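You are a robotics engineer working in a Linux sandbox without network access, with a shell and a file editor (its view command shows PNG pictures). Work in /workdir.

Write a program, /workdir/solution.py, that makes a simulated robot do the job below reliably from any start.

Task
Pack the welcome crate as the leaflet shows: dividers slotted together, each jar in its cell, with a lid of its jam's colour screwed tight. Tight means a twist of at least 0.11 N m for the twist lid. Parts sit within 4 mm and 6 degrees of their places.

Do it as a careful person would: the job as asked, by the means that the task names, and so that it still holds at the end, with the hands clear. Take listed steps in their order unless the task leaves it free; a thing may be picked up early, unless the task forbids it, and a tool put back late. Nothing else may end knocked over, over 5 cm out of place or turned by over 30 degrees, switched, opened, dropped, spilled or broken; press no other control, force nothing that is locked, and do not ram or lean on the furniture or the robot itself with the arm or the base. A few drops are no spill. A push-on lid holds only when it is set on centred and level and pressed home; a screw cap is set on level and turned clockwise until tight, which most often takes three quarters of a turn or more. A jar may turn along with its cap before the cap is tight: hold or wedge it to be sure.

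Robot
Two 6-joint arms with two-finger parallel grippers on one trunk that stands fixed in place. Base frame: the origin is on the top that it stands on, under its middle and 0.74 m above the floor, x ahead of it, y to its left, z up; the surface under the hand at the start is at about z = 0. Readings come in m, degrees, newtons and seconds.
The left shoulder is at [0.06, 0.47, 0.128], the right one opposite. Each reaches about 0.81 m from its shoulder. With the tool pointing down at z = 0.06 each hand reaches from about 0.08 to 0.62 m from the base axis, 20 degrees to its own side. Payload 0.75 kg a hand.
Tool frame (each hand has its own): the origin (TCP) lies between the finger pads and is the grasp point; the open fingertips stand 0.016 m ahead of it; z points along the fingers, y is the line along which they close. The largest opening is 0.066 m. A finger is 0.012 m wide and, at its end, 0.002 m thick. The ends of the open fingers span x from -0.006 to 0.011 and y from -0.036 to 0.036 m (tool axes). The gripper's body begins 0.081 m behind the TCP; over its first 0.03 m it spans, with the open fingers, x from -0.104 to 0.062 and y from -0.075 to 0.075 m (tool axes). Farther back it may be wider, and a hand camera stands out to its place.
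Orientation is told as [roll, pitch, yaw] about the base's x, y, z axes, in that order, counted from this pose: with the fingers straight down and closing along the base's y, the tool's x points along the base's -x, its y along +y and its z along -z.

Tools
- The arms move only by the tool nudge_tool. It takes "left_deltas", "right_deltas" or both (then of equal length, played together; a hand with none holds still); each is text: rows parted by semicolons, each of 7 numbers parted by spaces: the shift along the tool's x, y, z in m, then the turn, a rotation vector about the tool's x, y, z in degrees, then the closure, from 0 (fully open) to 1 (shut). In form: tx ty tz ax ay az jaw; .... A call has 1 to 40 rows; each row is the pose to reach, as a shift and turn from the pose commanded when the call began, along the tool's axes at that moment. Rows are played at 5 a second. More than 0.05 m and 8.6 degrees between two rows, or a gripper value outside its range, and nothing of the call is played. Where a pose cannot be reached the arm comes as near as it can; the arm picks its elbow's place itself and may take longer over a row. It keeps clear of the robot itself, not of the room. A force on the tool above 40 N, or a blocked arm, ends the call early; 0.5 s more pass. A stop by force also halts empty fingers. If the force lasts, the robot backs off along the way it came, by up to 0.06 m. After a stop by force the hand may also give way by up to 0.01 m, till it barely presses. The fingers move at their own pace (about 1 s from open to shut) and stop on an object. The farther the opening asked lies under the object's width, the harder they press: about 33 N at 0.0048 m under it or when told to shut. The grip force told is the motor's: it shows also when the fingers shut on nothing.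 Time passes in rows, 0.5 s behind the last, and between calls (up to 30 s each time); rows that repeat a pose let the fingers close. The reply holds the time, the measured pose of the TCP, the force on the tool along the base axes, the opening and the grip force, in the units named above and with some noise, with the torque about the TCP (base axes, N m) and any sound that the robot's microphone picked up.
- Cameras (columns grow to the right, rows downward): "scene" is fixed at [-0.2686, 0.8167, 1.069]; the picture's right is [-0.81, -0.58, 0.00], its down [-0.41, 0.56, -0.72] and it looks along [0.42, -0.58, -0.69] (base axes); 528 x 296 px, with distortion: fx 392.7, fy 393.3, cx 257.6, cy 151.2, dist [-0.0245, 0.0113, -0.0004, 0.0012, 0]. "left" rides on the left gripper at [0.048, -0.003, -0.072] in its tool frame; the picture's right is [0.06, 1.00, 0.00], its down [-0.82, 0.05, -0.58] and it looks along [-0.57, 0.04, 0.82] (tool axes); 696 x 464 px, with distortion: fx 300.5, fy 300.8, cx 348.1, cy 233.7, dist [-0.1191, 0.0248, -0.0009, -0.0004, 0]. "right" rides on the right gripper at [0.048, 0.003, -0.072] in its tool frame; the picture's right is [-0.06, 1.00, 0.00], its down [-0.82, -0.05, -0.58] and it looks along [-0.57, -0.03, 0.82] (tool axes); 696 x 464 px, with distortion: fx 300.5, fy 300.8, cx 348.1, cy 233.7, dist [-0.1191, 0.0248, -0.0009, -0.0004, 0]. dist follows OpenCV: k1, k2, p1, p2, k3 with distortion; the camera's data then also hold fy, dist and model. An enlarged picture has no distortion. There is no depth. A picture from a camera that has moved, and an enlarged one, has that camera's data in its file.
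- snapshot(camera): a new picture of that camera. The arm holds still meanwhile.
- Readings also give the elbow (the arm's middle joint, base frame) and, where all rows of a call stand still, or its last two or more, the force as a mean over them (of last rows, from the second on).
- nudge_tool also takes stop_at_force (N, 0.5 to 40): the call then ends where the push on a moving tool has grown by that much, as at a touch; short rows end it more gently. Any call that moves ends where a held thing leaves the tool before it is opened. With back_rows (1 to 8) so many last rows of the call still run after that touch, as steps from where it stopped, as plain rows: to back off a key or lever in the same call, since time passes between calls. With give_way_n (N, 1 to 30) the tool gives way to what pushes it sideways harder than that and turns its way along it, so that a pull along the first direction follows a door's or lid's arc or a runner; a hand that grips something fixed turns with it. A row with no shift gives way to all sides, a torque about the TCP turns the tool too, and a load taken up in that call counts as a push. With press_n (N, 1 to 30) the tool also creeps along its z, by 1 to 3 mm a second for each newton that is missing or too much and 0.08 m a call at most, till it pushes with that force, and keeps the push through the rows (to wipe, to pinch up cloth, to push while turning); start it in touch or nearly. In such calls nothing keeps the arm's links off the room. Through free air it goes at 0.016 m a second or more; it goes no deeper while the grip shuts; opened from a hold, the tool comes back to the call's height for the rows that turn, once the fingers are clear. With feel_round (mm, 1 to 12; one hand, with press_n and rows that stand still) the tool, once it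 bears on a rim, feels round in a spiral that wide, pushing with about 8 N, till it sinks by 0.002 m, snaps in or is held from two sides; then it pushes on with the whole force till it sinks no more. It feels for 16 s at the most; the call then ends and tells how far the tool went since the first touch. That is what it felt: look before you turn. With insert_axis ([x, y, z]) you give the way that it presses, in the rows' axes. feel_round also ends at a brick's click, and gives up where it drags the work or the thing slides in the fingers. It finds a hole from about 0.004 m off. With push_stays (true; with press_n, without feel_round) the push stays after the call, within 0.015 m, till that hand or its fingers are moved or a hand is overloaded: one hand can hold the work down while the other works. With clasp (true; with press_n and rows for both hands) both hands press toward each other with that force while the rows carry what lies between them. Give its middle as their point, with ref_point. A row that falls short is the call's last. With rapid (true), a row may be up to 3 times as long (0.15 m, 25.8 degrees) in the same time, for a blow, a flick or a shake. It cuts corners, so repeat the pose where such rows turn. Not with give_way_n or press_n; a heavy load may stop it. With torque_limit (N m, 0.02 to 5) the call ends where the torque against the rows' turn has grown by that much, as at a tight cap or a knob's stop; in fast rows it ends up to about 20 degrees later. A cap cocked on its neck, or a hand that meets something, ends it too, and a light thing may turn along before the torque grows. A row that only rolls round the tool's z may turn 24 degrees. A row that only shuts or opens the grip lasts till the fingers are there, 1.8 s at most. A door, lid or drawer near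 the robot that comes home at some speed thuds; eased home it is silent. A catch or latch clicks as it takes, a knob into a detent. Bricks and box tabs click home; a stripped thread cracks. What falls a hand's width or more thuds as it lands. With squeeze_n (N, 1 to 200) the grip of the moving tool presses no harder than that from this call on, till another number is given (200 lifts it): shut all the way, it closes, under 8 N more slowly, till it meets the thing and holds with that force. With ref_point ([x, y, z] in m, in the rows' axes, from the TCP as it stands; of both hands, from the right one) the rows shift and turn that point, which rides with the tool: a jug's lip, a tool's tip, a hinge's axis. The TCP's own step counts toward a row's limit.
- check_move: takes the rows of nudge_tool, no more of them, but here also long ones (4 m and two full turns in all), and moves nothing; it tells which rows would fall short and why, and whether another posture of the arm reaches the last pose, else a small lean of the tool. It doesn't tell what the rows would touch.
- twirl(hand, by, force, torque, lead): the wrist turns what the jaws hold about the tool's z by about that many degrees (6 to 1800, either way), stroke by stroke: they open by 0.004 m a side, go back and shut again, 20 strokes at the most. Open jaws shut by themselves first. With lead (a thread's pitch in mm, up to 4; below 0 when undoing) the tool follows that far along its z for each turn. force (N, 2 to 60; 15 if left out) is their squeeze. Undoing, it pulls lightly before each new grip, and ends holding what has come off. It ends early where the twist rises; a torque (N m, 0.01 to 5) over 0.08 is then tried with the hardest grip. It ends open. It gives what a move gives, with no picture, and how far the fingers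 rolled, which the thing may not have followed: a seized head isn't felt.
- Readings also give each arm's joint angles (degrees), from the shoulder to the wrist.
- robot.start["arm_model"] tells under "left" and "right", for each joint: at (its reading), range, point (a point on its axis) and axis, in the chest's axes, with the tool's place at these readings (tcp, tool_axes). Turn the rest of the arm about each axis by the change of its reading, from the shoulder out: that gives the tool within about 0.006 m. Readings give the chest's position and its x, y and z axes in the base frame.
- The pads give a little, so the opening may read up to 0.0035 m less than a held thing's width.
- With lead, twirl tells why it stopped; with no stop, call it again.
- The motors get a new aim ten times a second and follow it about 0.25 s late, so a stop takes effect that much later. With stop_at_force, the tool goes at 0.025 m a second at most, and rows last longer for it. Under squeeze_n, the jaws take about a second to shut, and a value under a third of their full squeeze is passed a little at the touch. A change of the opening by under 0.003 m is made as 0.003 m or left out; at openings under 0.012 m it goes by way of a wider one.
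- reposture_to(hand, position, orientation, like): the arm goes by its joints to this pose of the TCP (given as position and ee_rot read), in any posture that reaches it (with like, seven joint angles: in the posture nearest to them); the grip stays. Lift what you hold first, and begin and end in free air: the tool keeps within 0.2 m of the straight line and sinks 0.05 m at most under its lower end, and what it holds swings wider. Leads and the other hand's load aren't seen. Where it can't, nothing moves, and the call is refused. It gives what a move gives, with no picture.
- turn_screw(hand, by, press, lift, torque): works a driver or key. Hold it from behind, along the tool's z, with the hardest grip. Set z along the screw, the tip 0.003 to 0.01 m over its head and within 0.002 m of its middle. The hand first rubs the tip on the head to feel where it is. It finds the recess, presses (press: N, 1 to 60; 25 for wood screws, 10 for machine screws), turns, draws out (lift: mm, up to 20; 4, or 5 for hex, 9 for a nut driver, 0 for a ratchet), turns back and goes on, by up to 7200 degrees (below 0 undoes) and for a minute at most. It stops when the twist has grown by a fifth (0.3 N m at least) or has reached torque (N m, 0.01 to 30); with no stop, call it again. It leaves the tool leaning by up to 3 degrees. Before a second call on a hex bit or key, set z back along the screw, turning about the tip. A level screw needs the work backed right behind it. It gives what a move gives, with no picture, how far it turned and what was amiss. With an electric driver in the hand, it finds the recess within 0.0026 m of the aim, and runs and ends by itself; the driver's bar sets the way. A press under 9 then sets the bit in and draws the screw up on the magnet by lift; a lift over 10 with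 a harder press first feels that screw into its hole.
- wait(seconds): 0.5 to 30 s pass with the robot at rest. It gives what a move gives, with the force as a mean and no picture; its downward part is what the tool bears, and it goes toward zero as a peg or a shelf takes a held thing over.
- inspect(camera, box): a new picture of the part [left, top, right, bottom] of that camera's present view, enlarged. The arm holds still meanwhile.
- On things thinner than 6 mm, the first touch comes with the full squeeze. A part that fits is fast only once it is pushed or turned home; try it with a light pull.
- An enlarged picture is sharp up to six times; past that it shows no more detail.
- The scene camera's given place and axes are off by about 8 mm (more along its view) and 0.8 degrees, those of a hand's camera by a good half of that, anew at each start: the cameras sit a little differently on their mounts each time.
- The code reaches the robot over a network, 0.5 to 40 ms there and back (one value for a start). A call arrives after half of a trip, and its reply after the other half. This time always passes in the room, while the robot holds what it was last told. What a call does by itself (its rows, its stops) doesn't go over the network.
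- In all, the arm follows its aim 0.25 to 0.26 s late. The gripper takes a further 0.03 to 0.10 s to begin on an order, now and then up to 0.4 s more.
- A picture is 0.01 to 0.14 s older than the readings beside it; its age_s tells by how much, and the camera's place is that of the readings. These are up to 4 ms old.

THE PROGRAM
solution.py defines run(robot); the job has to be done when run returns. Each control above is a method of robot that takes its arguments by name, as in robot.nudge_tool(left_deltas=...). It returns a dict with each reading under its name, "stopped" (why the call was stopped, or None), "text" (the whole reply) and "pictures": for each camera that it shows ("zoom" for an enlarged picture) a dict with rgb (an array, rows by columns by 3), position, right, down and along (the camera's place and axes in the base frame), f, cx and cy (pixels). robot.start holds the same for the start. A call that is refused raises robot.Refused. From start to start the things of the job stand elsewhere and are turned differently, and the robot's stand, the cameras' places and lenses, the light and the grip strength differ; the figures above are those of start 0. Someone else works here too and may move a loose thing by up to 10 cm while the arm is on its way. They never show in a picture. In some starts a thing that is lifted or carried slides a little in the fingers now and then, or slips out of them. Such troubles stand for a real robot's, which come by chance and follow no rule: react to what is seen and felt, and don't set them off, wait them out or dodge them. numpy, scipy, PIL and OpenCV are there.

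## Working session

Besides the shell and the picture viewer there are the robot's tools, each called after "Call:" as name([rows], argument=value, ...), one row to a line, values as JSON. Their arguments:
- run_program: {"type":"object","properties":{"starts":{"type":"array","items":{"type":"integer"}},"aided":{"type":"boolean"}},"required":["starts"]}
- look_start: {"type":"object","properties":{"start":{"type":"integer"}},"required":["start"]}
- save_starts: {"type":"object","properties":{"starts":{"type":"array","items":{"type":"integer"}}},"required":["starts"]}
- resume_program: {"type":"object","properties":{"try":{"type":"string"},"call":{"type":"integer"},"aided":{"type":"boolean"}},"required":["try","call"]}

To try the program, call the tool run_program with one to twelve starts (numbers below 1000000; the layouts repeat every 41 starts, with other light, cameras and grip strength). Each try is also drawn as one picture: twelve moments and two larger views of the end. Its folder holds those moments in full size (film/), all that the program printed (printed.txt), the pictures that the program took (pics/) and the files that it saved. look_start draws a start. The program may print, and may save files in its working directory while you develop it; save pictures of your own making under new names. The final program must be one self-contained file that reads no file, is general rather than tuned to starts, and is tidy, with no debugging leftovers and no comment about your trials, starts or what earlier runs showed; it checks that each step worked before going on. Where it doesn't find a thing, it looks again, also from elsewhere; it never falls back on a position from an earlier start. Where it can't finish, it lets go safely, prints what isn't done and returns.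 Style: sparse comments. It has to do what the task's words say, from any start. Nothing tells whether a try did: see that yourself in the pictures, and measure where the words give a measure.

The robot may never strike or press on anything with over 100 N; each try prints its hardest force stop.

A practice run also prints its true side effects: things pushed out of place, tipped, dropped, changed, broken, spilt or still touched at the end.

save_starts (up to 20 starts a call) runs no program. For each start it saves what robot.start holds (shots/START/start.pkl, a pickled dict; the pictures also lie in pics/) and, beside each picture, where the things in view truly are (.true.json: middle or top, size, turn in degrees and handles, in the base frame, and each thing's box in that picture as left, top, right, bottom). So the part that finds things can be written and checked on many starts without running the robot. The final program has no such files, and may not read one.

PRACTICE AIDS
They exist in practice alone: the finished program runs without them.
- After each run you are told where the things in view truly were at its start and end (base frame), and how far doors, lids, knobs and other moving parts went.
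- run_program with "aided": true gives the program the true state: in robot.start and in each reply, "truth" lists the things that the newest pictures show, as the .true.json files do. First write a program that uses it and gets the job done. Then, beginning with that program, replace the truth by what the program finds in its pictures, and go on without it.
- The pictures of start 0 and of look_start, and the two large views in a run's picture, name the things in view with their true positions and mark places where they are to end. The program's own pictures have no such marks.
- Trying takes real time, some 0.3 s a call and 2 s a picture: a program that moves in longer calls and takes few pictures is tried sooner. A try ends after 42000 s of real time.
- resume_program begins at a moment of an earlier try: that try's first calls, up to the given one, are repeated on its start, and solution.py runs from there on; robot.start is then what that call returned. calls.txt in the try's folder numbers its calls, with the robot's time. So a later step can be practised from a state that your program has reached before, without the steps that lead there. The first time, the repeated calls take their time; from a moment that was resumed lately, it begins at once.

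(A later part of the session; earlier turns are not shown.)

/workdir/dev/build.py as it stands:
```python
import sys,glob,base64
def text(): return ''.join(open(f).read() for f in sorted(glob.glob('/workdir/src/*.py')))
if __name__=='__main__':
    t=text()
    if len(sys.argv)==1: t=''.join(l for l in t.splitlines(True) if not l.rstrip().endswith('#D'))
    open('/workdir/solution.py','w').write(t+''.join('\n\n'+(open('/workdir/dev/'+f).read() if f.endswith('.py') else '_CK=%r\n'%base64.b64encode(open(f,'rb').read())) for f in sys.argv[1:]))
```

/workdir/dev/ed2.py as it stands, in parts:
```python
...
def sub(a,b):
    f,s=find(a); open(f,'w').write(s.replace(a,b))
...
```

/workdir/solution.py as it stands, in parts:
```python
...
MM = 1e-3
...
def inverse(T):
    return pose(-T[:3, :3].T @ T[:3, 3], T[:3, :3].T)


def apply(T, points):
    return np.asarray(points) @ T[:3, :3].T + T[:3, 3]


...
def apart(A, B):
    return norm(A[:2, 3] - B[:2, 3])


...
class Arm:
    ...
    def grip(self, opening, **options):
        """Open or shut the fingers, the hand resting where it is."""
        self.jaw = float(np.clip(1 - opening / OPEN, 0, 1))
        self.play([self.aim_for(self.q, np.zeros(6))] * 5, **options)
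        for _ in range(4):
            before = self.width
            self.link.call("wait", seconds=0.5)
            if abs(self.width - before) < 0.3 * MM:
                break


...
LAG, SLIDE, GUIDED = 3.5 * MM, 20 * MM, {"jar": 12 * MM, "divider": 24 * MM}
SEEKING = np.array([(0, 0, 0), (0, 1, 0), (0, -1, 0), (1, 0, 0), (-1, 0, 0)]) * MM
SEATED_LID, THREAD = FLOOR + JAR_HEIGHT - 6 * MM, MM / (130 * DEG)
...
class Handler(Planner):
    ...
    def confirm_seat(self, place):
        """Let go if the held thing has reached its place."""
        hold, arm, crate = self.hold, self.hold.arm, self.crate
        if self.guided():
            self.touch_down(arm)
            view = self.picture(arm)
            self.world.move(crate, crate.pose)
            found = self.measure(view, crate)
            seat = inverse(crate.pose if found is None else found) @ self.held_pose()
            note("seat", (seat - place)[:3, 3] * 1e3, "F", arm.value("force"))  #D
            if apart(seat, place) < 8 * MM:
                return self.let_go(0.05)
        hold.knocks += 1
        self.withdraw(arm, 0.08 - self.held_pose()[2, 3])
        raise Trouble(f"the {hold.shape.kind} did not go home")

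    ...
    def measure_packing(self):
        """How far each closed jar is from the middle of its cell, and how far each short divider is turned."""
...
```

```bash
cd /workdir && grep -n "offsets\|centred\|TROUBLE\|=====" runs/050_start150/notes.txt | tail -32 | cut -c1-420; for d in runs/050_*; do echo $d $(grep -c TROUBLE $d/notes.txt) $(grep TROUBLE $d/notes.txt | cut -c1-90 | tr '\n' '|'); done
```

```text
238:[498] ===== marmalade jar t 684.3
255:[533] ===== checking the last part t 723.8
258:[536] ===== damson lid t 728.0
280:[583] ===== tightening the lid t 792.6
286:[592] ===== checking the last part t 806.5
290:[595] ===== damson lid t 812.1
311:[641] ===== tightening the lid t 871.6
317:[652] ===== checking the last part t 887.3
321:[655] ===== gooseberry lid t 893.1
342:[697] ===== tightening the lid t 948.6
350:[711] ===== checking the last part t 967.3
354:[714] ===== gooseberry lid t 972.5
375:[751] ===== tightening the lid t 1023.2
381:[762] ===== checking the last part t 1038.8
385:[765] ===== marmalade lid t 1044.5
417:[833] ===== tightening the lid t 1138.8
430:[853] ===== checking the last part t 1163.3
434:[856] ===== marmalade lid t 1169.1
455:[894] ===== tightening the lid t 1219.0
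462:[905] ===== checking the last part t 1235.0
466:[908] ===== centring the jars t 1238.9
468:[911] offsets None [-0.27  1.48] [-1.35  0.68] [-0.76  1.32] [ 1.49 -1.73] [ 0.64 -0.04] [-0.0, -0.2] TRUE der(1,0,25 y0) der(32,0,25 y0) der(-30,0,25 y-1) jar(64,29,39) jar(63,-32,39) jar(1,-32,39) jar(2,30,39) jar(-63,-30,39) jar(-63,34,39) lid(63,-32,69) lid(64,29,69) lid(1,-32,69) lid(2,30,69) lid(-63,34,69) lid(-63,-30,69)
470:[914] offsets [-1.32  2.37] [-0.27  1.48] [-1.35  0.68] [-0.76  1.32] [ 1.49 -1.73] [ 0.64 -0.04] [-0.0, -0.2] TRUE der(1,0,25 y0) der(32,0,25 y0) der(-30,0,25 y-1) jar(64,29,39) jar(63,-32,39) jar(1,-32,39) jar(2,30,39) jar(-63,-30,39) jar(-63,34,39) lid(63,-32,69) lid(64,29,69) lid(1,-32,69) lid(2,30,69) lid(-63,34,69) lid(-63,-30,69)
479:[930] centred right 0 [-0.02 -0.33 -0.71] F [-10.7, -12.3, 0.4]
481:[936] offsets [-1.07 -0.36] [-0.4   1.16] [-2.28  1.32] [-0.99  0.79] [ 1.5  -2.08] [ 0.52 -0.47] [-0.2, -0.4] TRUE der(1,0,25 y0) der(32,0,25 y0) der(-30,0,25 y-1) jar(64,31,39) jar(63,-32,39) jar(1,-32,39) jar(2,30,39) jar(-63,-30,39) jar(-63,34,39) lid(63,-32,69) lid(64,31,69) lid(1,-32,69) lid(2,30,69) lid(-63,34,69) lid(-63,-30,69)
490:[958] centred right 0 [ 0.32 -0.15 -0.39] F [12.3, 17.6, -0.4]
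492:[964] offsets [-1.17 -0.36] [-0.47  1.21] [ 0.23 -1.01] [-0.94  0.93] [ 1.9  -2.03] [ 0.53 -0.42] [-1.4, 0.9] TRUE der(1,0,25 y0) der(32,0,25 y-2) der(-31,0,25 y0) jar(64,31,39) jar(63,-32,39) jar(1,-32,39) jar(-0,33,39) jar(-63,-30,39) jar(-63,34,39) lid(63,-32,69) lid(64,31,69) lid(1,-32,69) lid(-0,33,69) lid(-63,34,69) lid(-63,-30,69)
501:[982] centred left 10 [-0.49 -0.07 -1.97] F [-3.8, 6.5, 0.5]
502:[985] TROUBLE centring the jars a jar or divider does not stay in its place 
503:[985] ===== centring the jars t 1341.0
506:[988] offsets None [-0.17  1.59] [ 0.33 -0.64] [-0.75  1.31] [-1.28  0.62] [0.79 0.03] [-0.7, 0.6] TRUE der(1,0,25 y0) der(32,0,25 y-2) der(-30,0,25 y0) jar(64,31,39) jar(63,-32,39) jar(1,-32,39) jar(-0,33,39) jar(-63,-30,39) jar(-61,31,39) lid(63,-32,69) lid(64,31,69) lid(1,-32,69) lid(-0,33,69) lid(-61,31,69) lid(-63,-30,69)
508:[991] offsets [-0.62 -0.29] [-0.17  1.59] [ 0.33 -0.64] [-0.75  1.31] [-1.28  0.62] [0.79 0.03] [-0.7, 0.6] TRUE der(1,0,25 y0) der(32,0,25 y-2) der(-30,0,25 y0) jar(64,31,39) jar(63,-32,39) jar(1,-32,39) jar(-0,33,39) jar(-63,-30,39) jar(-61,31,39) lid(63,-32,69) lid(64,31,69) lid(1,-32,69) lid(-0,33,69) lid(-61,31,69) lid(-63,-30,69)
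runs/050_start136 1 [357] TROUBLE damson jar the damson jar does not show where it was |
runs/050_start141 1 [98] TROUBLE long divider the divider did not go home |
runs/050_start142 3 [193] TROUBLE short divider it slipped out of the fingers |[431] TROUBLE marmalade jar the jar has been moved |[485] TROUBLE marmalade jar it slipped out of the fingers |
runs/050_start143 0
runs/050_start144 0
runs/050_start145 1 [297] TROUBLE damson jar the jar has been moved |
runs/050_start146 0
runs/050_start147 0
runs/050_start148 1 [710] TROUBLE marmalade lid the marmalade lid does not show where it was |
runs/050_start149 0
runs/050_start150 3 [406] TROUBLE gooseberry jar it slipped out of the fingers |[417] TROUBLE gooseberry jar the gooseberry jar does not show where it was |[985] TROUBLE centring the jars a jar or divider does not stay in its place |
runs/050_start152 1 [232] TROUBLE short divider the divider did not go home |
```

```bash
cd /workdir && cat src/80_packer.py; cat dev/ed2.py
```

```text
# ---------------------------------------------------------------- the job

ATTEMPTS, PLAY, SKEW = 10, 2.6 * MM, 3.3 * DEG


class Packer(Handler):
    """Goes through the leaflet's steps, and takes up again any that did not work."""

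    def __init__(self, robot):
        super().__init__(robot)
        self.staged_at = self.loose_lid = self.just_screwed = self.unchecked = None
        self.unfound, self.centred = [], False

    def open_cells(self, kind, jam):
        return [cell for cell in CELLS[jam] if cell not in getattr(self.contents, kind + "s")]

    def missing(self):
        names = [kind for kind in ("crate", "rack")[:1 + bool(self.stock.holds)] if not self.world.of(kind)]
        held = self.hold and (self.hold.shape.kind, self.hold.shape.colour)
        for kind, jam in product(("jar", "lid"), JAMS):
            known = self.world.of(kind, jam) + self.world.of(f"tipped {kind}", jam)
            if len(known) + (held in ((kind, jam), (f"tipped {kind}", jam))) < len(self.open_cells(kind, jam)):
                names.append(f"{jam} {kind}")
        return names

    def take_stock(self, needed):
        """Search for what is missing. A part that is needed only later does not hold up the job."""
        def wanted():
            return [name for name in self.missing() if name in ("crate", "rack", needed) or name not in self.unfound]

        self.search(wanted)
        self.unfound = self.missing()
        if wanted():
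            raise Trouble("not found: " + ", ".join(wanted()))

    def stage_crate(self):
        """Slide the crate to where the arms can work in it, unless it stands well enough."""
        crate = self.crate
        if self.staged_at is not None and norm(difference(crate.pose, self.staged_at) * [1, 1, 0, 0, 0, .1]) < 0.03:
            return
        if not self.contents.jars and len(self.contents.dividers) != 2:
            facings = np.array([crate.pose, crate.pose @ flat(0, 0, np.pi)])
            crate.pose = facings[self.staging_costs(facings).argmin()]
        plan = self.plan_drag()
        note("stage", crate.place, yaw_of(crate.pose) / DEG, self.staging_costs(crate.pose[None]), plan and (plan[0].arm.name, plan[1][:2, 3], yaw_of(plan[1]) / DEG, len(plan[2])))  #D
        if plan:
            grasp, goal, blockers = plan
            if blockers and self.hold:
                return
            for thing in blockers:
                self.take(thing, self.plan_round(thing))
                self.set_aside(self.arms, line(crate.pose, goal, 0.02))
            self.drag(grasp, goal)
        self.staged_at = crate.pose

    def pack_divider(self, place):
        if not self.hold:
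            self.take_divider(place)
        self.unchecked = self.hold, self.insert_divider(place)
        self.contents.dividers.append(place)

    def fetch(self, kind, jam):
        """Get a jar or lid into a hand that can bring it to a cell; that cell."""
        for turns in range(6):
            if self.hold:
                shape = self.hold.shape
                wanted = (shape.kind, shape.colour) == (kind, jam)
                cells = sorted(self.open_cells(kind, jam), key=lambda cell: cell != self.hold.cell)
                direct = wanted and (turns > 2 or not self.hold.relay)
                if direct and np.isfinite(self.delivery_cost(self.hold, shape, cells[0])):
                    return cells[0]
                self.set_aside(self.takers(cells[0]) if wanted else self.arms)
            if self.world.of("tipped jar"):
                self.take_tipped(self.only("tipped jar"))
                continue
            costs = self.pairing_costs(self.crate.pose[None], kind, jam)
            pairs = min(costs, key=lambda pairs: costs[pairs][0])
            thing, cell = max(pairs, key=lambda pair: self.world.things.index(pair[0]))
            self.take(thing, self.plan_round(thing, cell))
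        raise Trouble(f"no hand can bring the {jam} {kind} to its cell")

    def pack_jar(self, jam):
        cell = self.fetch("jar", jam)
        self.unchecked = self.hold, self.insert_jar(cell)
        self.contents.jars.append(cell)

    def pack_lid(self, jam):
        cell = self.fetch("lid", jam)
        grasp = self.hold
        self.just_screwed = grasp.arm, *self.screw_on(cell)
        self.loose_lid, self.unchecked = cell, (grasp, flat(*cell))
        self.contents.lids.append(cell)

    def tighten_lid(self):
        """Go on with the hand that set the lid on; if that fails, look again, with the hands in turn."""
        start, self.just_screwed = self.just_screwed, None
        if not start:
            arm = max(self.takers(self.loose_lid), key=lambda arm: arm in self.parked)
            start = arm, self.find_lid(arm, self.loose_lid), 180 * DEG
        if start[1] is not None:
            self.tighten(*start)
        self.loose_lid = None

    def check(self):
        """Look whether the part put in last sits in its place, and take it up again if not."""
        grasp, seat = self.unchecked
        shape = grasp.shape
        if shape.kind == "divider":
            seat = self.press_home(grasp, seat)
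        grasp.arm.jaw = 0.0
        looks = (self.overview(grasp.arm, self.crate, choice) for choice in range(4))
        sits = seat[2, 3] < FLOOR + LAG and any(sits_at(view, shape, crate @ seat) for view, crate in looks)
        if not sits and shape.kind == "divider":
            grasp.local, grasp.knocks = grasp.planned, grasp.knocks + 1
            self.lift(grasp, shape, self.grab(self.crate, grasp, "divider", seat), 0.075)
        self.unchecked = None
        if not sits:
            getattr(self.contents, shape.kind + "s").pop()
            self.room.forget(self.crate.place, 0.3, 30)
            raise Trouble(f"the {shape.kind} does not sit in its place")

    def centre_jars(self):
        """Tightening may have pushed jars aside. A skewed divider is pushed straight with a middle jar."""
        for _ in range(3):
            offsets, skews = self.measure_packing()
            goals = {cell: np.zeros(2) for cell, offset in offsets.items() if norm(offset) > PLAY}
            for side, skew in skews.items():
                if abs(skew) > SKEW:
                    goals[0, side * np.sign(skew) * PITCH / 2] = np.array([side * 1.2 * MM, 0])
            self.centred = not goals
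            if self.centred:
                return
            for cell, goal in goals.items():
                self.slide_jar(cell, offsets[cell], goal)
        raise Trouble("a jar or divider does not stay in its place")

    def steps(self):
        """What is left to do, in the leaflet's order."""
        steps = [("tightening the lid", self.tighten_lid)] * bool(self.loose_lid)
        steps += [("checking the last part", self.check)] * bool(self.unchecked)
        steps += [("long divider" if length == LONG else "short divider", self.pack_divider, place)
                  for length, place in DIVIDER_PLACES[len(self.contents.dividers):]]
        steps += [(f"{jam} jar", self.pack_jar, jam) for jam in JAMS for _ in self.open_cells("jar", jam)]
        steps += [(f"{jam} lid", self.pack_lid, jam) for jam in JAMS for _ in self.open_cells("lid", jam)]
        return steps + [("centring the jars", self.centre_jars)] * (not self.centred)

    def attempt(self, name, step, *arguments):
        try:
            step(*arguments)
            return True
        except (Trouble, ValueError, LookupError, cv2.error) as trouble:
            print(f"{name}: {trouble}")
            note("TROUBLE", name, trouble, "" if isinstance(trouble, Trouble) else traceback.format_exc())  #D
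            self.staged_at = None
            if self.hold and not self.hold.arm.held_width:
                self.room.forget(self.hold.arm.hand[:3, 3], 0.2, 30)
                self.hold = None
            return False

    def advance(self, name, step, *arguments):
        self.take_stock(name)
        if not self.unchecked:
            self.stage_crate()
        step(*arguments)

    def pack(self):
        failures, left = 0, len(self.steps())
        while self.steps() and failures < ATTEMPTS:
            name, *step = self.steps()[0]
            note("=====", name, "t", self.link.last["clock"]); self.unchecked or checkpoint(self)  #D
            failures += not self.attempt(name, self.advance, name, *step)
            if len(self.steps()) < left:
                note("done", true_crate())  #D
                failures, left, self.tried = 0, len(self.steps()), []

    def finish(self):
        """Put down what is still held, and take the hands away."""
        for _ in range(5):
            if self.hold:
                self.attempt("putting down", self.set_aside, self.arms)
        for arm in self.arms:
            self.attempt("parking", self.park, arm)


def run(robot):
    packer = Packer(robot)
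    if any(packer.attempt("looking round", packer.survey) for _ in range(2)):
        packer.pack()
    packer.finish()
    undone = [name for name, *_ in packer.steps()]
    print("Not done: " + ", ".join(undone) if undone else "The crate is packed.")
import glob
def find(a):
    hits=[f for f in glob.glob('/workdir/src/*.py') if a in open(f).read()]
    assert len(hits)==1 and open(hits[0]).read().count(a)==1,(a,hits)
    return hits[0],open(hits[0]).read()
def sub(a,b):
    f,s=find(a); open(f,'w').write(s.replace(a,b))
def between(a,b,new):
    f,s=find(a); i=s.index(a); j=s.index(b,i); open(f,'w').write(s[:i]+new+s[j:])
```

```bash
cd /workdir && python - <<'E'
import sys; sys.path.insert(0,'dev')
from ed2 import *
sub('''            if apart(seat, place) < 8 * MM:
''','''            if (abs(apply(inverse(place), seat[:3, 3])[:2]) < NEAR_SEAT[hold.shape.kind]).all():
''')
sub('''SEEKING = np.array(''','''NEAR_SEAT = {"jar": (25 * MM, 25 * MM), "divider": (25 * MM, 8 * MM)}
SEEKING = np.array(''')
sub('''        for _ in range(3):
            offsets, skews = self.measure_packing()''','''        for _ in range(4):
            offsets, skews = self.measure_packing()''')
E
ls runs/050_start141/*.ck; python dev/build.py resume.py trace.py runs/050_start141/ck98.ck && python -m py_compile solution.py && cat dev/resume.py
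```

```text
runs/050_start141/ck45.ck
runs/050_start141/ck98.ck
def run(robot):
    packer = restore(robot)
    packer.pack(); packer.finish(); print(packer.steps())
```

Call:
resume_program(try="050_start141", call=98, aided=true)

```text
start 141: the program ran to its end; ended at 1157 s after 745 calls; force stops 0; side effects: none; picture: runs/051_start141/film.png
truly, at the start (base frame, m): welcome crate middle [0.326, -0.096, 0.023], turned -85.0 degrees; long divider middle [0.563, -0.371, 0.027], turned -100.0 degrees; short divider middle [0.523, -0.364, 0.027], turned -100.0 degrees; short divider middle [0.484, -0.357, 0.027], turned -100.0 degrees; small damson jam jar middle [0.478, 0.057, 0.033], turned -93.0 degrees; small damson jam jar middle [0.424, 0.394, 0.033], turned -18.0 degrees; small gooseberry jam jar middle [0.399, 0.203, 0.033], turned 73.0 degrees; small gooseberry jam jar middle [0.194, 0.186, 0.033], turned 53.0 degrees; small marmalade jar middle [0.561, 0.298, 0.033], turned -134.0 degrees; small marmalade jar middle [0.094, 0.24, 0.033], turned 171.0 degrees; twist lid middle [0.093, -0.168, 0.006], turned 105.0 degrees; twist lid middle [0.186, -0.345, 0.006], turned 4.0 degrees; twist lid middle [0.198, -0.241, 0.006], turned -162.0 degrees; twist lid middle [0.256, -0.409, 0.006], turned 6.0 degrees; twist lid middle [0.407, -0.475, 0.006], turned 22.0 degrees; twist lid middle [0.252, 0.102, 0.006], turned 105.0 degrees
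truly, at the end (base frame, m): welcome crate middle [0.264, -0.036, 0.023], turned 4.0 degrees; long divider middle [0.263, -0.037, 0.025], turned 4.0 degrees; short divider middle [0.294, -0.034, 0.025], turned -86.0 degrees; short divider middle [0.233, -0.039, 0.025], turned -86.0 degrees; small damson jam jar middle [0.323, -0.002, 0.039], turned -133.0 degrees; small damson jam jar middle [0.326, -0.064, 0.039], turned 46.0 degrees; small gooseberry jam jar middle [0.266, -0.067, 0.039], turned 178.0 degrees; small gooseberry jam jar middle [0.261, -0.008, 0.039], turned 28.0 degrees; small marmalade jar middle [0.204, -0.073, 0.039], turned 162.0 degrees; small marmalade jar middle [0.199, -0.008, 0.039], turned 154.0 degrees; twist lid middle [0.326, -0.064, 0.069], turned -70.0 degrees; twist lid middle [0.323, -0.002, 0.069], turned -153.0 degrees; twist lid middle [0.261, -0.008, 0.069], turned 47.0 degrees; twist lid middle [0.266, -0.067, 0.069], turned -105.0 degrees; twist lid middle [0.204, -0.073, 0.069], turned -53.0 degrees; twist lid middle [0.199, -0.008, 0.069], turned -68.0 degrees
[]
```

```bash
cd /workdir && python dev/build.py && python -m py_compile solution.py && python dev/lint.py; grep -n "note(\|truth\|#D\|checkpoint\|traceback\|open(" solution.py; wc solution.py; sed -n 1,560p solution.py
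```

```text
unused top run 2420
unused local confirmed view 626
unused local confirmed T 626
unused local outline eye 747
longest [(112, 1460), (113, 1179), (114, 1122), (114, 1634), (114, 1709), (115, 1567), (115, 1697), (116, 2278), (117, 908), (117, 2268), (118, 1561), (119, 1699)]
  2426  13854 114662 solution.py
"""Pack the welcome crate: dividers, jars by colour, then lids screwed tight.

The hand cameras calibrate the arms on the things they see, and every grasp and
insertion is aimed from a fresh picture and checked afterwards.
"""
from contextlib import suppress
from copy import copy
from itertools import permutations, product

import cv2
import numpy as np
from scipy.spatial.transform import Rotation

MM = 1e-3
DEG = np.pi / 180
EY, EZ = np.eye(3)[1:]


# ---------------------------------------------------------------- geometry

def turn(vector):
    return cv2.Rodrigues(np.asarray(vector, float))[0]


def turn_vector(R):
    axis = np.array([R[2, 1] - R[1, 2], R[0, 2] - R[2, 0], R[1, 0] - R[0, 1]]) / 2
    sine, cosine = norm(axis), (np.trace(R) - 1) / 2
    if cosine < -0.9:
        return Rotation.from_matrix(R).as_rotvec()
    return axis * (np.arctan2(sine, cosine) / sine if sine > 1e-12 else 1)


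def rx(a):
    c, s = np.cos(a), np.sin(a)
    return np.array([[1, 0, 0], [0, c, -s], [0, s, c]])


def ry(a):
    c, s = np.cos(a), np.sin(a)
    return np.array([[c, 0, s], [0, 1, 0], [-s, 0, c]])


def rz(a):
    c, s = np.cos(a), np.sin(a)
    return np.array([[c, -s, 0], [s, c, 0], [0, 0, 1]])


def pose(p=(0, 0, 0), R=np.eye(3)):
    T = np.eye(4)
    T[:3, :3], T[:3, 3] = R, p
    return T


def flat(x, y, yaw=0.0, z=0.0):
    return pose((x, y, z), rz(yaw))


def inverse(T):
    return pose(-T[:3, :3].T @ T[:3, 3], T[:3, :3].T)


def apply(T, points):
    return np.asarray(points) @ T[:3, :3].T + T[:3, 3]


def shifted(T, step):
    return pose(T[:3, 3] + step, T[:3, :3])


def raised(T, height):
    return shifted(T, EZ * height)


def backed(T, distance):
    return shifted(T, -T[:3, 2] * distance)


def nudged(T, twist):
    """T shifted by twist[:3] and turned about its own origin by twist[3:]."""
    return pose(T[:3, 3] + twist[:3], turn(twist[3:]) @ T[:3, :3])


def difference(A, B):
    """The twist that takes B to A."""
    return np.r_[A[:3, 3] - B[:3, 3], turn_vector(A[:3, :3] @ B[:3, :3].T)]


def wrap(angle, period=2 * np.pi):
    return (angle + period / 2) % period - period / 2


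def yaw_of(T):
    return np.arctan2(T[1, 0] - T[0, 1], T[0, 0] + T[1, 1])


def norm(v):
    return np.linalg.norm(v, axis=-1)


def unit(v):
    return v / (norm(v)[..., None] + 1e-12)


def apart(A, B):
    return norm(A[:2, 3] - B[:2, 3])


def corners(low, high):
    return np.array(list(product(*zip(low, high))), float)


# ---------------------------------------------------------------- arms

UPPER_ARM, UPPER_BEND = np.hypot(0.05955, 0.3), np.arctan2(0.05955, 0.3)
FOREARM, HAND, STRETCH = 0.3, 0.1998, 0.601
TOOL = np.array([[0, 0, 1.], [0, 1, 0], [-1, 0, 0]])
DOWN = np.diag([-1., 1, -1])
JOINT_LOW = np.array([-170, -98, 24, -120, 12, -168]) * DEG
JOINT_HIGH = np.array([170, 66, 172, 120, 121, 168]) * DEG
STIFFNESS = np.array([80, 130, 225, 65, 72, 12.])
STILL = np.array([.04, .06, .05, .1, .1, .1]) * DEG
OPEN = 0.066
TIP = 0.016

# Calibration of an arm: joint offsets, sag of shoulder and elbow, shift of the base,
# the camera's shift and turn on the hand, and the tilt of the base.
OFFSET, SAG, BASE, MOUNT, TILT = slice(0, 6), slice(6, 8), slice(8, 11), slice(11, 17), slice(17, 19)
CALIBRATION_SPREAD = np.r_[np.array([1, .4, .5, 3, 1.5, 3, .4, .6]) * DEG, [1.5 * MM, 1.5 * MM, 1 * MM],
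                           [5 * MM] * 3, [0.4 * DEG] * 3, [0.35 * DEG] * 2]


class Trouble(Exception):
    """A step did not work out."""


class Slipped(Trouble):
    """What the hand held has left it."""


def hand_down(yaw, lean=0.0):
    """Tool axes with the fingers down, leaning by a turn about their closing line."""
    return rz(yaw) @ ry(-lean) @ DOWN


def line(start, goal, step=0.025):
    twist = difference(goal, start)
    count = int(max(norm(twist[:3]) / step, norm(twist[3:]) / (6 * DEG)) + 0.98)
    return [nudged(start, twist * k / count) for k in range(1, count + 1)] or [goal]


def yaw_and_swing(R):
    yaw = yaw_of(R @ DOWN)
    return yaw, turn_vector(rz(-yaw) @ R @ DOWN)


class Arm:
    """One arm. Poses are true ones; joint angles are as the motors read them."""

    def __init__(self, link, name):
        self.link, self.name = link, name
        self.side = 1 if name == "right" else -1
        self.shoulder = np.add(link.start["arm_model"][name]["point"][1],
                               link.start["chest position"])
        self.calibration = np.zeros(len(CALIBRATION_SPREAD))
        self.mount = inverse(self.reading()) @ camera_pose(link.start["pictures"][name])
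        self.aim, self.adrift = self.reading(), True
        self.jaw = 0.0
        self.empty()

    def empty(self):
        self.held_width, self.load, self.carried = 0.0, 0.0, np.zeros((0, 3))

    def chain(self, q):
        heading = rz(q[0])
        elbow = self.shoulder + heading @ ry(q[1] + UPPER_BEND)[:, 2] * UPPER_ARM
        forearm = heading @ ry(q[1] + q[2] - np.pi / 2)
        wrist = elbow + forearm[:, 0] * FOREARM
        R = forearm @ rx(q[3]) @ ry(q[4]) @ rx(q[5]) @ TOOL
        return elbow, wrist, pose(wrist + R[:, 2] * HAND, R)

    def forward(self, q):
        return self.chain(q)[2]

    def backward(self, T):
        w = T[:3, 3] - T[:3, 2] * HAND - self.shoulder
        heading, r = np.arctan2(w[1], w[0]), np.hypot(w[0], w[1])
        d = np.hypot(r, w[2])
        c = np.clip((UPPER_ARM ** 2 + d * d - FOREARM ** 2) / (2 * UPPER_ARM * d), -1, 1)
        upper = np.pi / 2 - np.arctan2(w[2], r) - np.arccos(c)
        pitch = np.arctan2(UPPER_ARM * np.cos(upper) - w[2], r - UPPER_ARM * np.sin(upper))
        M = (rz(heading) @ ry(pitch)).T @ T[:3, :3] @ TOOL.T
        return np.array([heading, upper - UPPER_BEND, pitch + np.pi / 2 - upper + UPPER_BEND,
                         np.arctan2(M[1, 0], -M[2, 0]), np.arccos(np.clip(M[0, 0], -1, 1)),
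                         np.arctan2(M[0, 1], M[0, 2])])

    def jacobian(self, q):
        T = self.forward(q)
        return np.array([difference(self.forward(q + d), T) / 1e-6 for d in np.eye(6) * 1e-6]).T

    def joint_error(self, q, calibration):
        fore = np.sin(q[1] + q[2])
        upper = np.sin(q[1] + UPPER_BEND)
        error = calibration[OFFSET].copy()
        error[1:3] += calibration[SAG] * [0.55 * upper + 0.45 * fore - 0.7, fore - 0.9]
        return error

    def footing(self, calibration):
        """The move from where the base is said to be to where it is."""
        foot, R = self.shoulder * [1, 1, 0], turn([*calibration[TILT], 0])
        return pose(foot - R @ foot + calibration[BASE], R)

    def hand_at(self, q, calibration=None):
        c = self.calibration if calibration is None else calibration
        return self.footing(c) @ self.forward(q + self.joint_error(q, c))

    def camera_on_hand(self, calibration=None):
        return nudged(self.mount, (self.calibration if calibration is None else calibration)[MOUNT])

    def camera_at(self, q, calibration=None):
        return self.hand_at(q, calibration) @ self.camera_on_hand(calibration)

    def camera_slope(self, q):
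        """How the camera's pose at q follows each entry of the calibration."""
        camera = self.camera_at(q)
        return np.array([difference(self.camera_at(q, self.calibration + d), camera) / 1e-6
                         for d in np.eye(len(self.calibration)) * 1e-6]).T

    def joints_for(self, T):
        q = self.backward(inverse(self.footing(self.calibration)) @ T)
        return q - self.joint_error(q, self.calibration)

    def margin(self, T):
        """The least angle that any joint has left at T; negative when out of reach."""
        q = self.joints_for(T)
        return min((q - JOINT_LOW).min(), (JOINT_HIGH - q).min())

    def slack(self, wrists):
        return STRETCH - norm(wrists - self.shoulder)

    def within_reach(self, T, spare=2 * MM):
        """T, drawn toward the shoulder as far as it takes to reach it."""
        inward = -rz(self.heading(T[:3, 3]))[:, 0]
        for step in np.arange(0, 0.25, 0.003):
            if self.slack(backed(T, HAND)[:3, 3] + inward * step) > spare:
                return shifted(T, inward * step)
        return T

    def rising(self, T, height):
        return [self.within_reach(P) for P in line(T, raised(T, max(height, 0)), 0.02)]

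    def heading(self, point):
        return np.arctan2(point[1] - self.shoulder[1], point[0] - self.shoulder[0])

    def value(self, key):
        return self.link.last[f"{self.name}_{key}"]

    def reading(self):
        R = Rotation.from_euler("xyz", self.value("ee_rot"), degrees=True).as_matrix()
        return pose(self.value("position"), R @ DOWN)

    @property
    def q(self):
        return self.backward(self.reading())

    @property
    def hand(self):
        return self.hand_at(self.q)

    @property
    def width(self):
        return self.value("grip_width")

    def yield_under(self, q, force):
        """How far the joints' aims must lead for the hand to push with this force."""
        return self.jacobian(q)[:3].T @ force / STIFFNESS

    def aim_for(self, q, step, force=None):
        """The aim that brings the joints to q against friction, after the given step."""
        reach = norm((self.forward(q)[:3, 3] - self.shoulder)[:2])
        rising = np.array([-.15, .15, -.15, -.25, -.25, -.2]) * DEG
        falling = np.array([.17, .3 + 4.8 * reach, .8, .25, .25, .25]) * DEG
        aim = q - (rising + falling) / 2 + (falling - rising) / 2 * np.tanh(step / STILL / 2)
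        force = EZ * self.load + (0 if force is None else force)
        return aim + self.yield_under(q, force) if force.any() else aim

    def resync(self):
        """Go by the joints to about the present pose, which makes the commanded pose known."""
        q = self.joints_for(self.within_reach(self.hand, 0.025))
        aim = self.forward(self.aim_for(q, q - self.q))
        like = np.insert(self.backward(aim) / DEG * [self.side, 1, 1, self.side, 1, self.side], 2, 0)
        angles = Rotation.from_matrix(aim[:3, :3] @ DOWN).as_euler("xyz", degrees=True)
        self.link.call("reposture_to", hand=self.name, position=aim[:3, 3].tolist(),
                       orientation=angles.tolist(), like=like.tolist())
        self.aim, self.adrift = aim, False

    def rows(self, poses, unwound=False):
        rows, before = [], np.zeros(3)
        for step in (inverse(self.aim) @ T for T in poses):
            vector = turn_vector(step[:3, :3])
            before = vector - 2 * np.pi * unit(vector) * (unwound and norm(vector - before) > np.pi)
            rows.append(" ".join(f"{x:.6f}" for x in (*step[:3, 3], *before / DEG, self.jaw)))
        return {f"{self.name}_deltas": ";".join(rows)}

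    def may_follow(self, poses):
        """Whether the robot would let the hand go this way."""
        poses = [self.forward(self.joints_for(T)) for T in poses[::-1 - len(poses) // 40][::-1]]
        return "would fall short" not in self.link.call("check_move", **self.rows(poses, unwound=True))["text"]

    def play(self, aims, **options):
        """Send the joints through these aims, a row for each. False if that was cut short."""
        poses, before = [], self.backward(self.aim)
        for aim in aims:
            step = difference(self.forward(aim), self.forward(before))
            count = int(max(norm(step[:3]) / 0.044, norm(step[3:]) / (7.8 * DEG))) + 1
            poses += [self.forward(before + (aim - before) * k / count) for k in range(1, count + 1)]
            before = aim
        for first in range(0, len(poses), 40):
            part = poses[first:first + 40]
            reply = self.link.call("nudge_tool", **self.rows(part), **options)
            cut_short = bool(reply["stopped"]) or "hand out of reach" in reply["text"]
            self.aim = self.forward(self.aim_for(self.q, np.zeros(6))) if cut_short else part[-1]
            self.adrift |= cut_short
            if self.width < self.held_width * 0.6:
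                self.empty()
                raise Slipped("it slipped out of the fingers")
            if cut_short:
                return False
        return True

    def follow(self, poses, force=None, **options):
        aims, before = [], self.q
        for T in poses:
            q = self.joints_for(T)
            aims.append(self.aim_for(q, q - before, force))
            before = q
        return self.play(aims, **options)

    def press(self, poses, force):
        """Follow the poses while bearing down with this force, turning clockwise if at all."""
        aims = []
        for q in map(self.joints_for, poses):
            step = np.linalg.solve(self.jacobian(q), [0, 0, -2 * MM, 0, 0, -DEG])
            aims.append(self.aim_for(q, step, -EZ * force))
        return self.play(aims)

    def twist(self):
        """The clockwise torque of the wrist, from its reading and from how far it trails."""
        lag = self.backward(self.aim)[5] - self.q[5]
        return (self.value("ft_torque")[2] + lag * STIFFNESS[5]) / 2

    def arc(self, start, goal):
        """Poses from start to goal, swinging round the shoulder."""
        def polar(T):
            heading = self.heading(T[:3, 3])
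            yaw, swing = yaw_and_swing(T[:3, :3])
            roll = self.joints_for(T)[5]
            return np.r_[heading, norm((T[:3, 3] - self.shoulder)[:2]), T[2, 3],
                         wrap(yaw - heading + roll) - roll, swing]
        a, b = polar(start), polar(goal)
        d = np.abs(b - a)
        count = int(max(np.hypot(d[0] * max(a[1], b[1]), norm(d[1:3])) / 0.03,
                        (abs(b[0] + b[3] - a[0] - a[3]) + norm(d[4:])) / (7 * DEG),
                        d[3] / (10 * DEG))) + 1
        poses = []
        for t in np.arange(1, count + 3) / (count + 2):
            v = a + (b - a) * (0.6 * t + 0.2 * (1 - np.cos(np.pi * t)))
            place = self.shoulder * [1, 1, 0] + rz(v[0]) @ [v[1], 0, v[2]]
            poses.append(pose(place, rz(v[0] + v[3]) @ turn(v[4:]) @ DOWN))
        return poses

    def settle(self, goal, across=0.6 * MM, upright=1.0 * MM):
        """Correct until the hand is at goal, less strictly as it goes on; a joint left short gets more lead."""
        target, lead, before = self.joints_for(goal), np.zeros(6), np.zeros(6)
        for leeway in np.r_[1, 1, np.linspace(1, 2.8, 10)]:
            error, step = difference(goal, self.hand) / leeway, target - self.q
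            if norm(error[:2]) < across and abs(error[2]) < upright and norm(error[3:]) < 0.5 * DEG:
                break
            lead, before = np.where(step * before > 0, np.clip(lead + step, -DEG, DEG), 0), step
            if not self.play([self.aim_for(target, step) + lead] * 2):
                break

    def grip(self, opening, **options):
        """Open or shut the fingers, the hand resting where it is."""
        self.jaw = float(np.clip(1 - opening / OPEN, 0, 1))
        self.play([self.aim_for(self.q, np.zeros(6))] * 5, **options)
        for _ in range(4):
            before = self.width
            self.link.call("wait", seconds=0.5)
            if abs(self.width - before) < 0.3 * MM:
                break


class Link:
    """The robot, with its latest readings kept."""

    def __init__(self, robot):
        self.robot, self.start, self.last = robot, robot.start, robot.start

    def call(self, name, **arguments):
        try:
            reply = getattr(self.robot, name)(**arguments)
        except self.robot.Refused as refusal:
            raise Trouble(f"{name} was refused: {refusal}") from None
        if "left_position" in reply:
            self.last = reply
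        return reply


def camera_pose(picture):
    axes = np.array([picture["right"], picture["down"], picture["along"]], float).T
    u, _, v = np.linalg.svd(axes)
    return pose(picture["position"], u @ v)


# ---------------------------------------------------------------- pictures

# Cross sections of a finger: z, x from, x to, and y from, y to beyond the half opening.
FINGER = np.array([[16, -1.7, 8.35, 0, 2.3], [0, -6.9, 11.3, 1.5, 9.5], [-20, -20, 15, 3, 21],
                   [-38, -27, 23, 4, 28], [-50, -30, 30, 5, 32], [-62, -29, 28, 5, 32],
                   [-80, -25, 24, 5, 32]]) * MM


# Hue from, hue to, least saturation, least brightness, and a typical colour.
COLOURS = {"table": (190, 235, .19, .12, (60, 100, 150)),
           "damson": (245, 330, .3, .08, (125, 60, 175)),
           "gooseberry": (52, 172, .26, .12, (50, 150, 70)),
           "marmalade": (6, 46, .45, .3, (225, 125, 40)),
           "damson lid": (242, 315, .28, .08, (125, 60, 175)),
           "gooseberry lid": (85, 176, .22, .12, (50, 150, 70)),
           "marmalade lid": (8, 68, .4, .3, (225, 125, 40)),
           "wood": (10, 62, .13, .18, (190, 160, 110)),
           "brown": (6, 39, .33, .13, (130, 80, 40))}
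# Mixes of red, green and blue that tell a thing from a ground other than the table.
MIXES = {"dark": (-1 / 3, -1 / 3, -1 / 3), "ruddy": (1, -.6, 0),
         "damson lid": (.5, -1, .5), "gooseberry lid": (-.5, 1, -.5), "marmalade lid": (1, 0, -1)}
JAMS = ("damson", "gooseberry", "marmalade")


def ramp(x, middle, width):
    return np.clip((x - middle) / width + 0.5, 0, 1)


def finger_sections(opening):
    return np.array([[[(x, side * (opening / 2 + y), z) for x in (x0, x1) for y in (y0, y1)]
                      for z, x0, x1, y0, y1 in FINGER] for side in (1, -1)])


class View:
    """A picture with its camera. A hand camera's pose follows its arm's calibration."""

    def __init__(self, picture, arm=None):
        self.picture, self.rgb = picture, np.ascontiguousarray(picture["rgb"])
        self.size = np.array(self.rgb.shape[1::-1])
        self.focal = np.array([picture["f"], picture.get("fy", picture["f"])], float)
        self.centre = np.array([picture["cx"], picture["cy"]], float)
        self.dist = np.array(picture.get("dist", [0] * 5), float)
        self.arm, self.camera = arm, camera_pose(picture)
        self.smooth = cv2.GaussianBlur(self.rgb.astype(np.float32), (0, 0), 0.7)
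        self.open = np.ones(self.rgb.shape[:2], np.uint8)
        self.hsv = cv2.cvtColor(self.smooth / 255, cv2.COLOR_RGB2HSV)
        if arm:
            self.q, self.opening, self.carried = arm.q, arm.width, arm.carried
            self.refresh()

    def refresh(self):
        self.camera = self.arm.camera_at(self.q)
        self.hand = self.arm.hand_at(self.q)
        hidden = np.zeros_like(self.open)
        for finger in finger_sections(self.opening):
            for k in range(len(finger) - 1):
                self.fill(hidden, apply(self.hand, finger[k:k + 2].reshape(-1, 3)))
        for side in (1, -1):
            base = corners((-0.02, self.opening / 2 + 0.012, -0.08), (0.017, self.opening / 2 + 0.056, -0.042))
            self.fill(hidden, apply(self.hand, base * [1, side, 1]))
        self.open = 1 - cv2.dilate(hidden, np.ones((7, 7), np.uint8))
        self.clear = self.open
        if len(self.carried):
            self.fill(hidden, apply(self.hand, self.carried))
            self.clear = self.open * (1 - cv2.dilate(hidden, np.ones((25, 25), np.uint8)))

    def moved_to(self, hand):
        """The same camera on a hand at another pose, to tell what it would show."""
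        view = copy(self)
        view.camera = hand @ self.arm.camera_on_hand()
        return view

    @property
    def eye(self):
        return self.camera[:3, 3]

    def pixels(self, points):
        c = (np.asarray(points) - self.eye) @ self.camera[:3, :3]
        n = c[..., :2] / np.maximum(c[..., 2:], 1e-3)
        x, y = n[..., 0], n[..., 1]
        r2 = np.minimum(x * x + y * y, 4)
        k1, k2, p1, p2, k3 = self.dist
        skew = np.stack([2 * p1 * x * y + p2 * (r2 + 2 * x * x),
                         p1 * (r2 + 2 * y * y) + 2 * p2 * x * y], -1)
        return (n * (1 + r2 * (k1 + r2 * (k2 + r2 * k3)))[..., None] + skew) * self.focal + self.centre

    def rays(self, pixels):
        n = ((np.asarray(pixels, float) - self.centre) / self.focal).reshape(-1, 1, 2)
        n = cv2.undistortPointsIter(n, np.eye(3), self.dist, None, None, (3, 30, 1e-9))[:, 0]
        return np.c_[n, np.ones(len(n))] @ self.camera[:3, :3].T

    def on_plane(self, pixels, z):
        d = self.rays(pixels)
        return self.eye + d * ((z - self.eye[2]) / np.minimum(d[:, 2], -1e-3))[:, None]

    def at(self, image, pixels):
        """The image at these pixels, zero outside."""
        q = np.clip(pixels, -1e4, 1e4).astype(np.float32)
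        grid = q.reshape(-1, q.shape[-2], 2)
        values = cv2.remap(image, grid, None, cv2.INTER_LINEAR)
        return values.reshape(q.shape[:-1] + image.shape[2:])

    def shows(self, points, mask=None):
        return self.at(self.open if mask is None else mask, self.pixels(points)) > 0

    def fill(self, image, points, value=1):
        hull = cv2.convexHull(np.clip(self.pixels(points) * 16, -1e6, 1e6).astype(np.int32))
        return cv2.fillConvexPoly(image, hull, value, shift=4)

    def likeness(self, name, pixels=None):
        """How well the picture has the named look, from 0 to 1."""
        hsv = self.hsv if pixels is None else self.at(self.hsv, pixels)
        hue, saturation, value = np.moveaxis(hsv, -1, 0)
        if name == "glass":
            return ramp(-saturation, -0.36, 0.2) * ramp(value, 0.3, 0.15)
        if name.startswith("not "):
            return 1 - self.likeness(name[4:], pixels)
        low, high, least, darkest, _ = COLOURS[name]
        return (ramp(hue, low, 6) * ramp(-hue, -high, 6) * ramp(saturation, least, 0.12)
                * ramp(value, darkest, 0.08))

    def contrast(self, name, pixels):
        """A measure, linear in the picture, that steps up where the named thing begins."""
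        rgb = self.at(self.smooth, pixels)
        if name == "rim":
            return -rgb.min(-1)
        if name in MIXES:
            return rgb @ MIXES[name]
        table, colour = unit(np.array(COLOURS["table"][4])), np.array(COLOURS[name][4])
        return rgb @ unit(colour - table * (colour @ table))


# ---------------------------------------------------------------- shapes

CRATE_HALF, CRATE_HEIGHT, WALL, FLOOR = np.array([98, 67]) * MM, 46 * MM, 8 * MM, 6 * MM
PITCH = 62 * MM
LONG, SHORT, THICK, DIVIDER_HEIGHT = 179 * MM, 117 * MM, 6 * MM, 38 * MM
RACK_PITCH, RACK_FLOOR, RACK_TOP = 40 * MM, 8 * MM, 19 * MM
JAR_RADIUS, JAR_HEIGHT, NECK = 26 * MM, 66 * MM, 21 * MM
MOUTH, JAM = np.array([18.75, 65.7]) * MM, np.array([19.8, 54]) * MM
LID_RADIUS, LID_HEIGHT = 24.5 * MM, 12 * MM


def ring(radius, z, count=48):
    """Points on a level circle, with the directions along it."""
    a = np.arange(count) * 2 * np.pi / count
```

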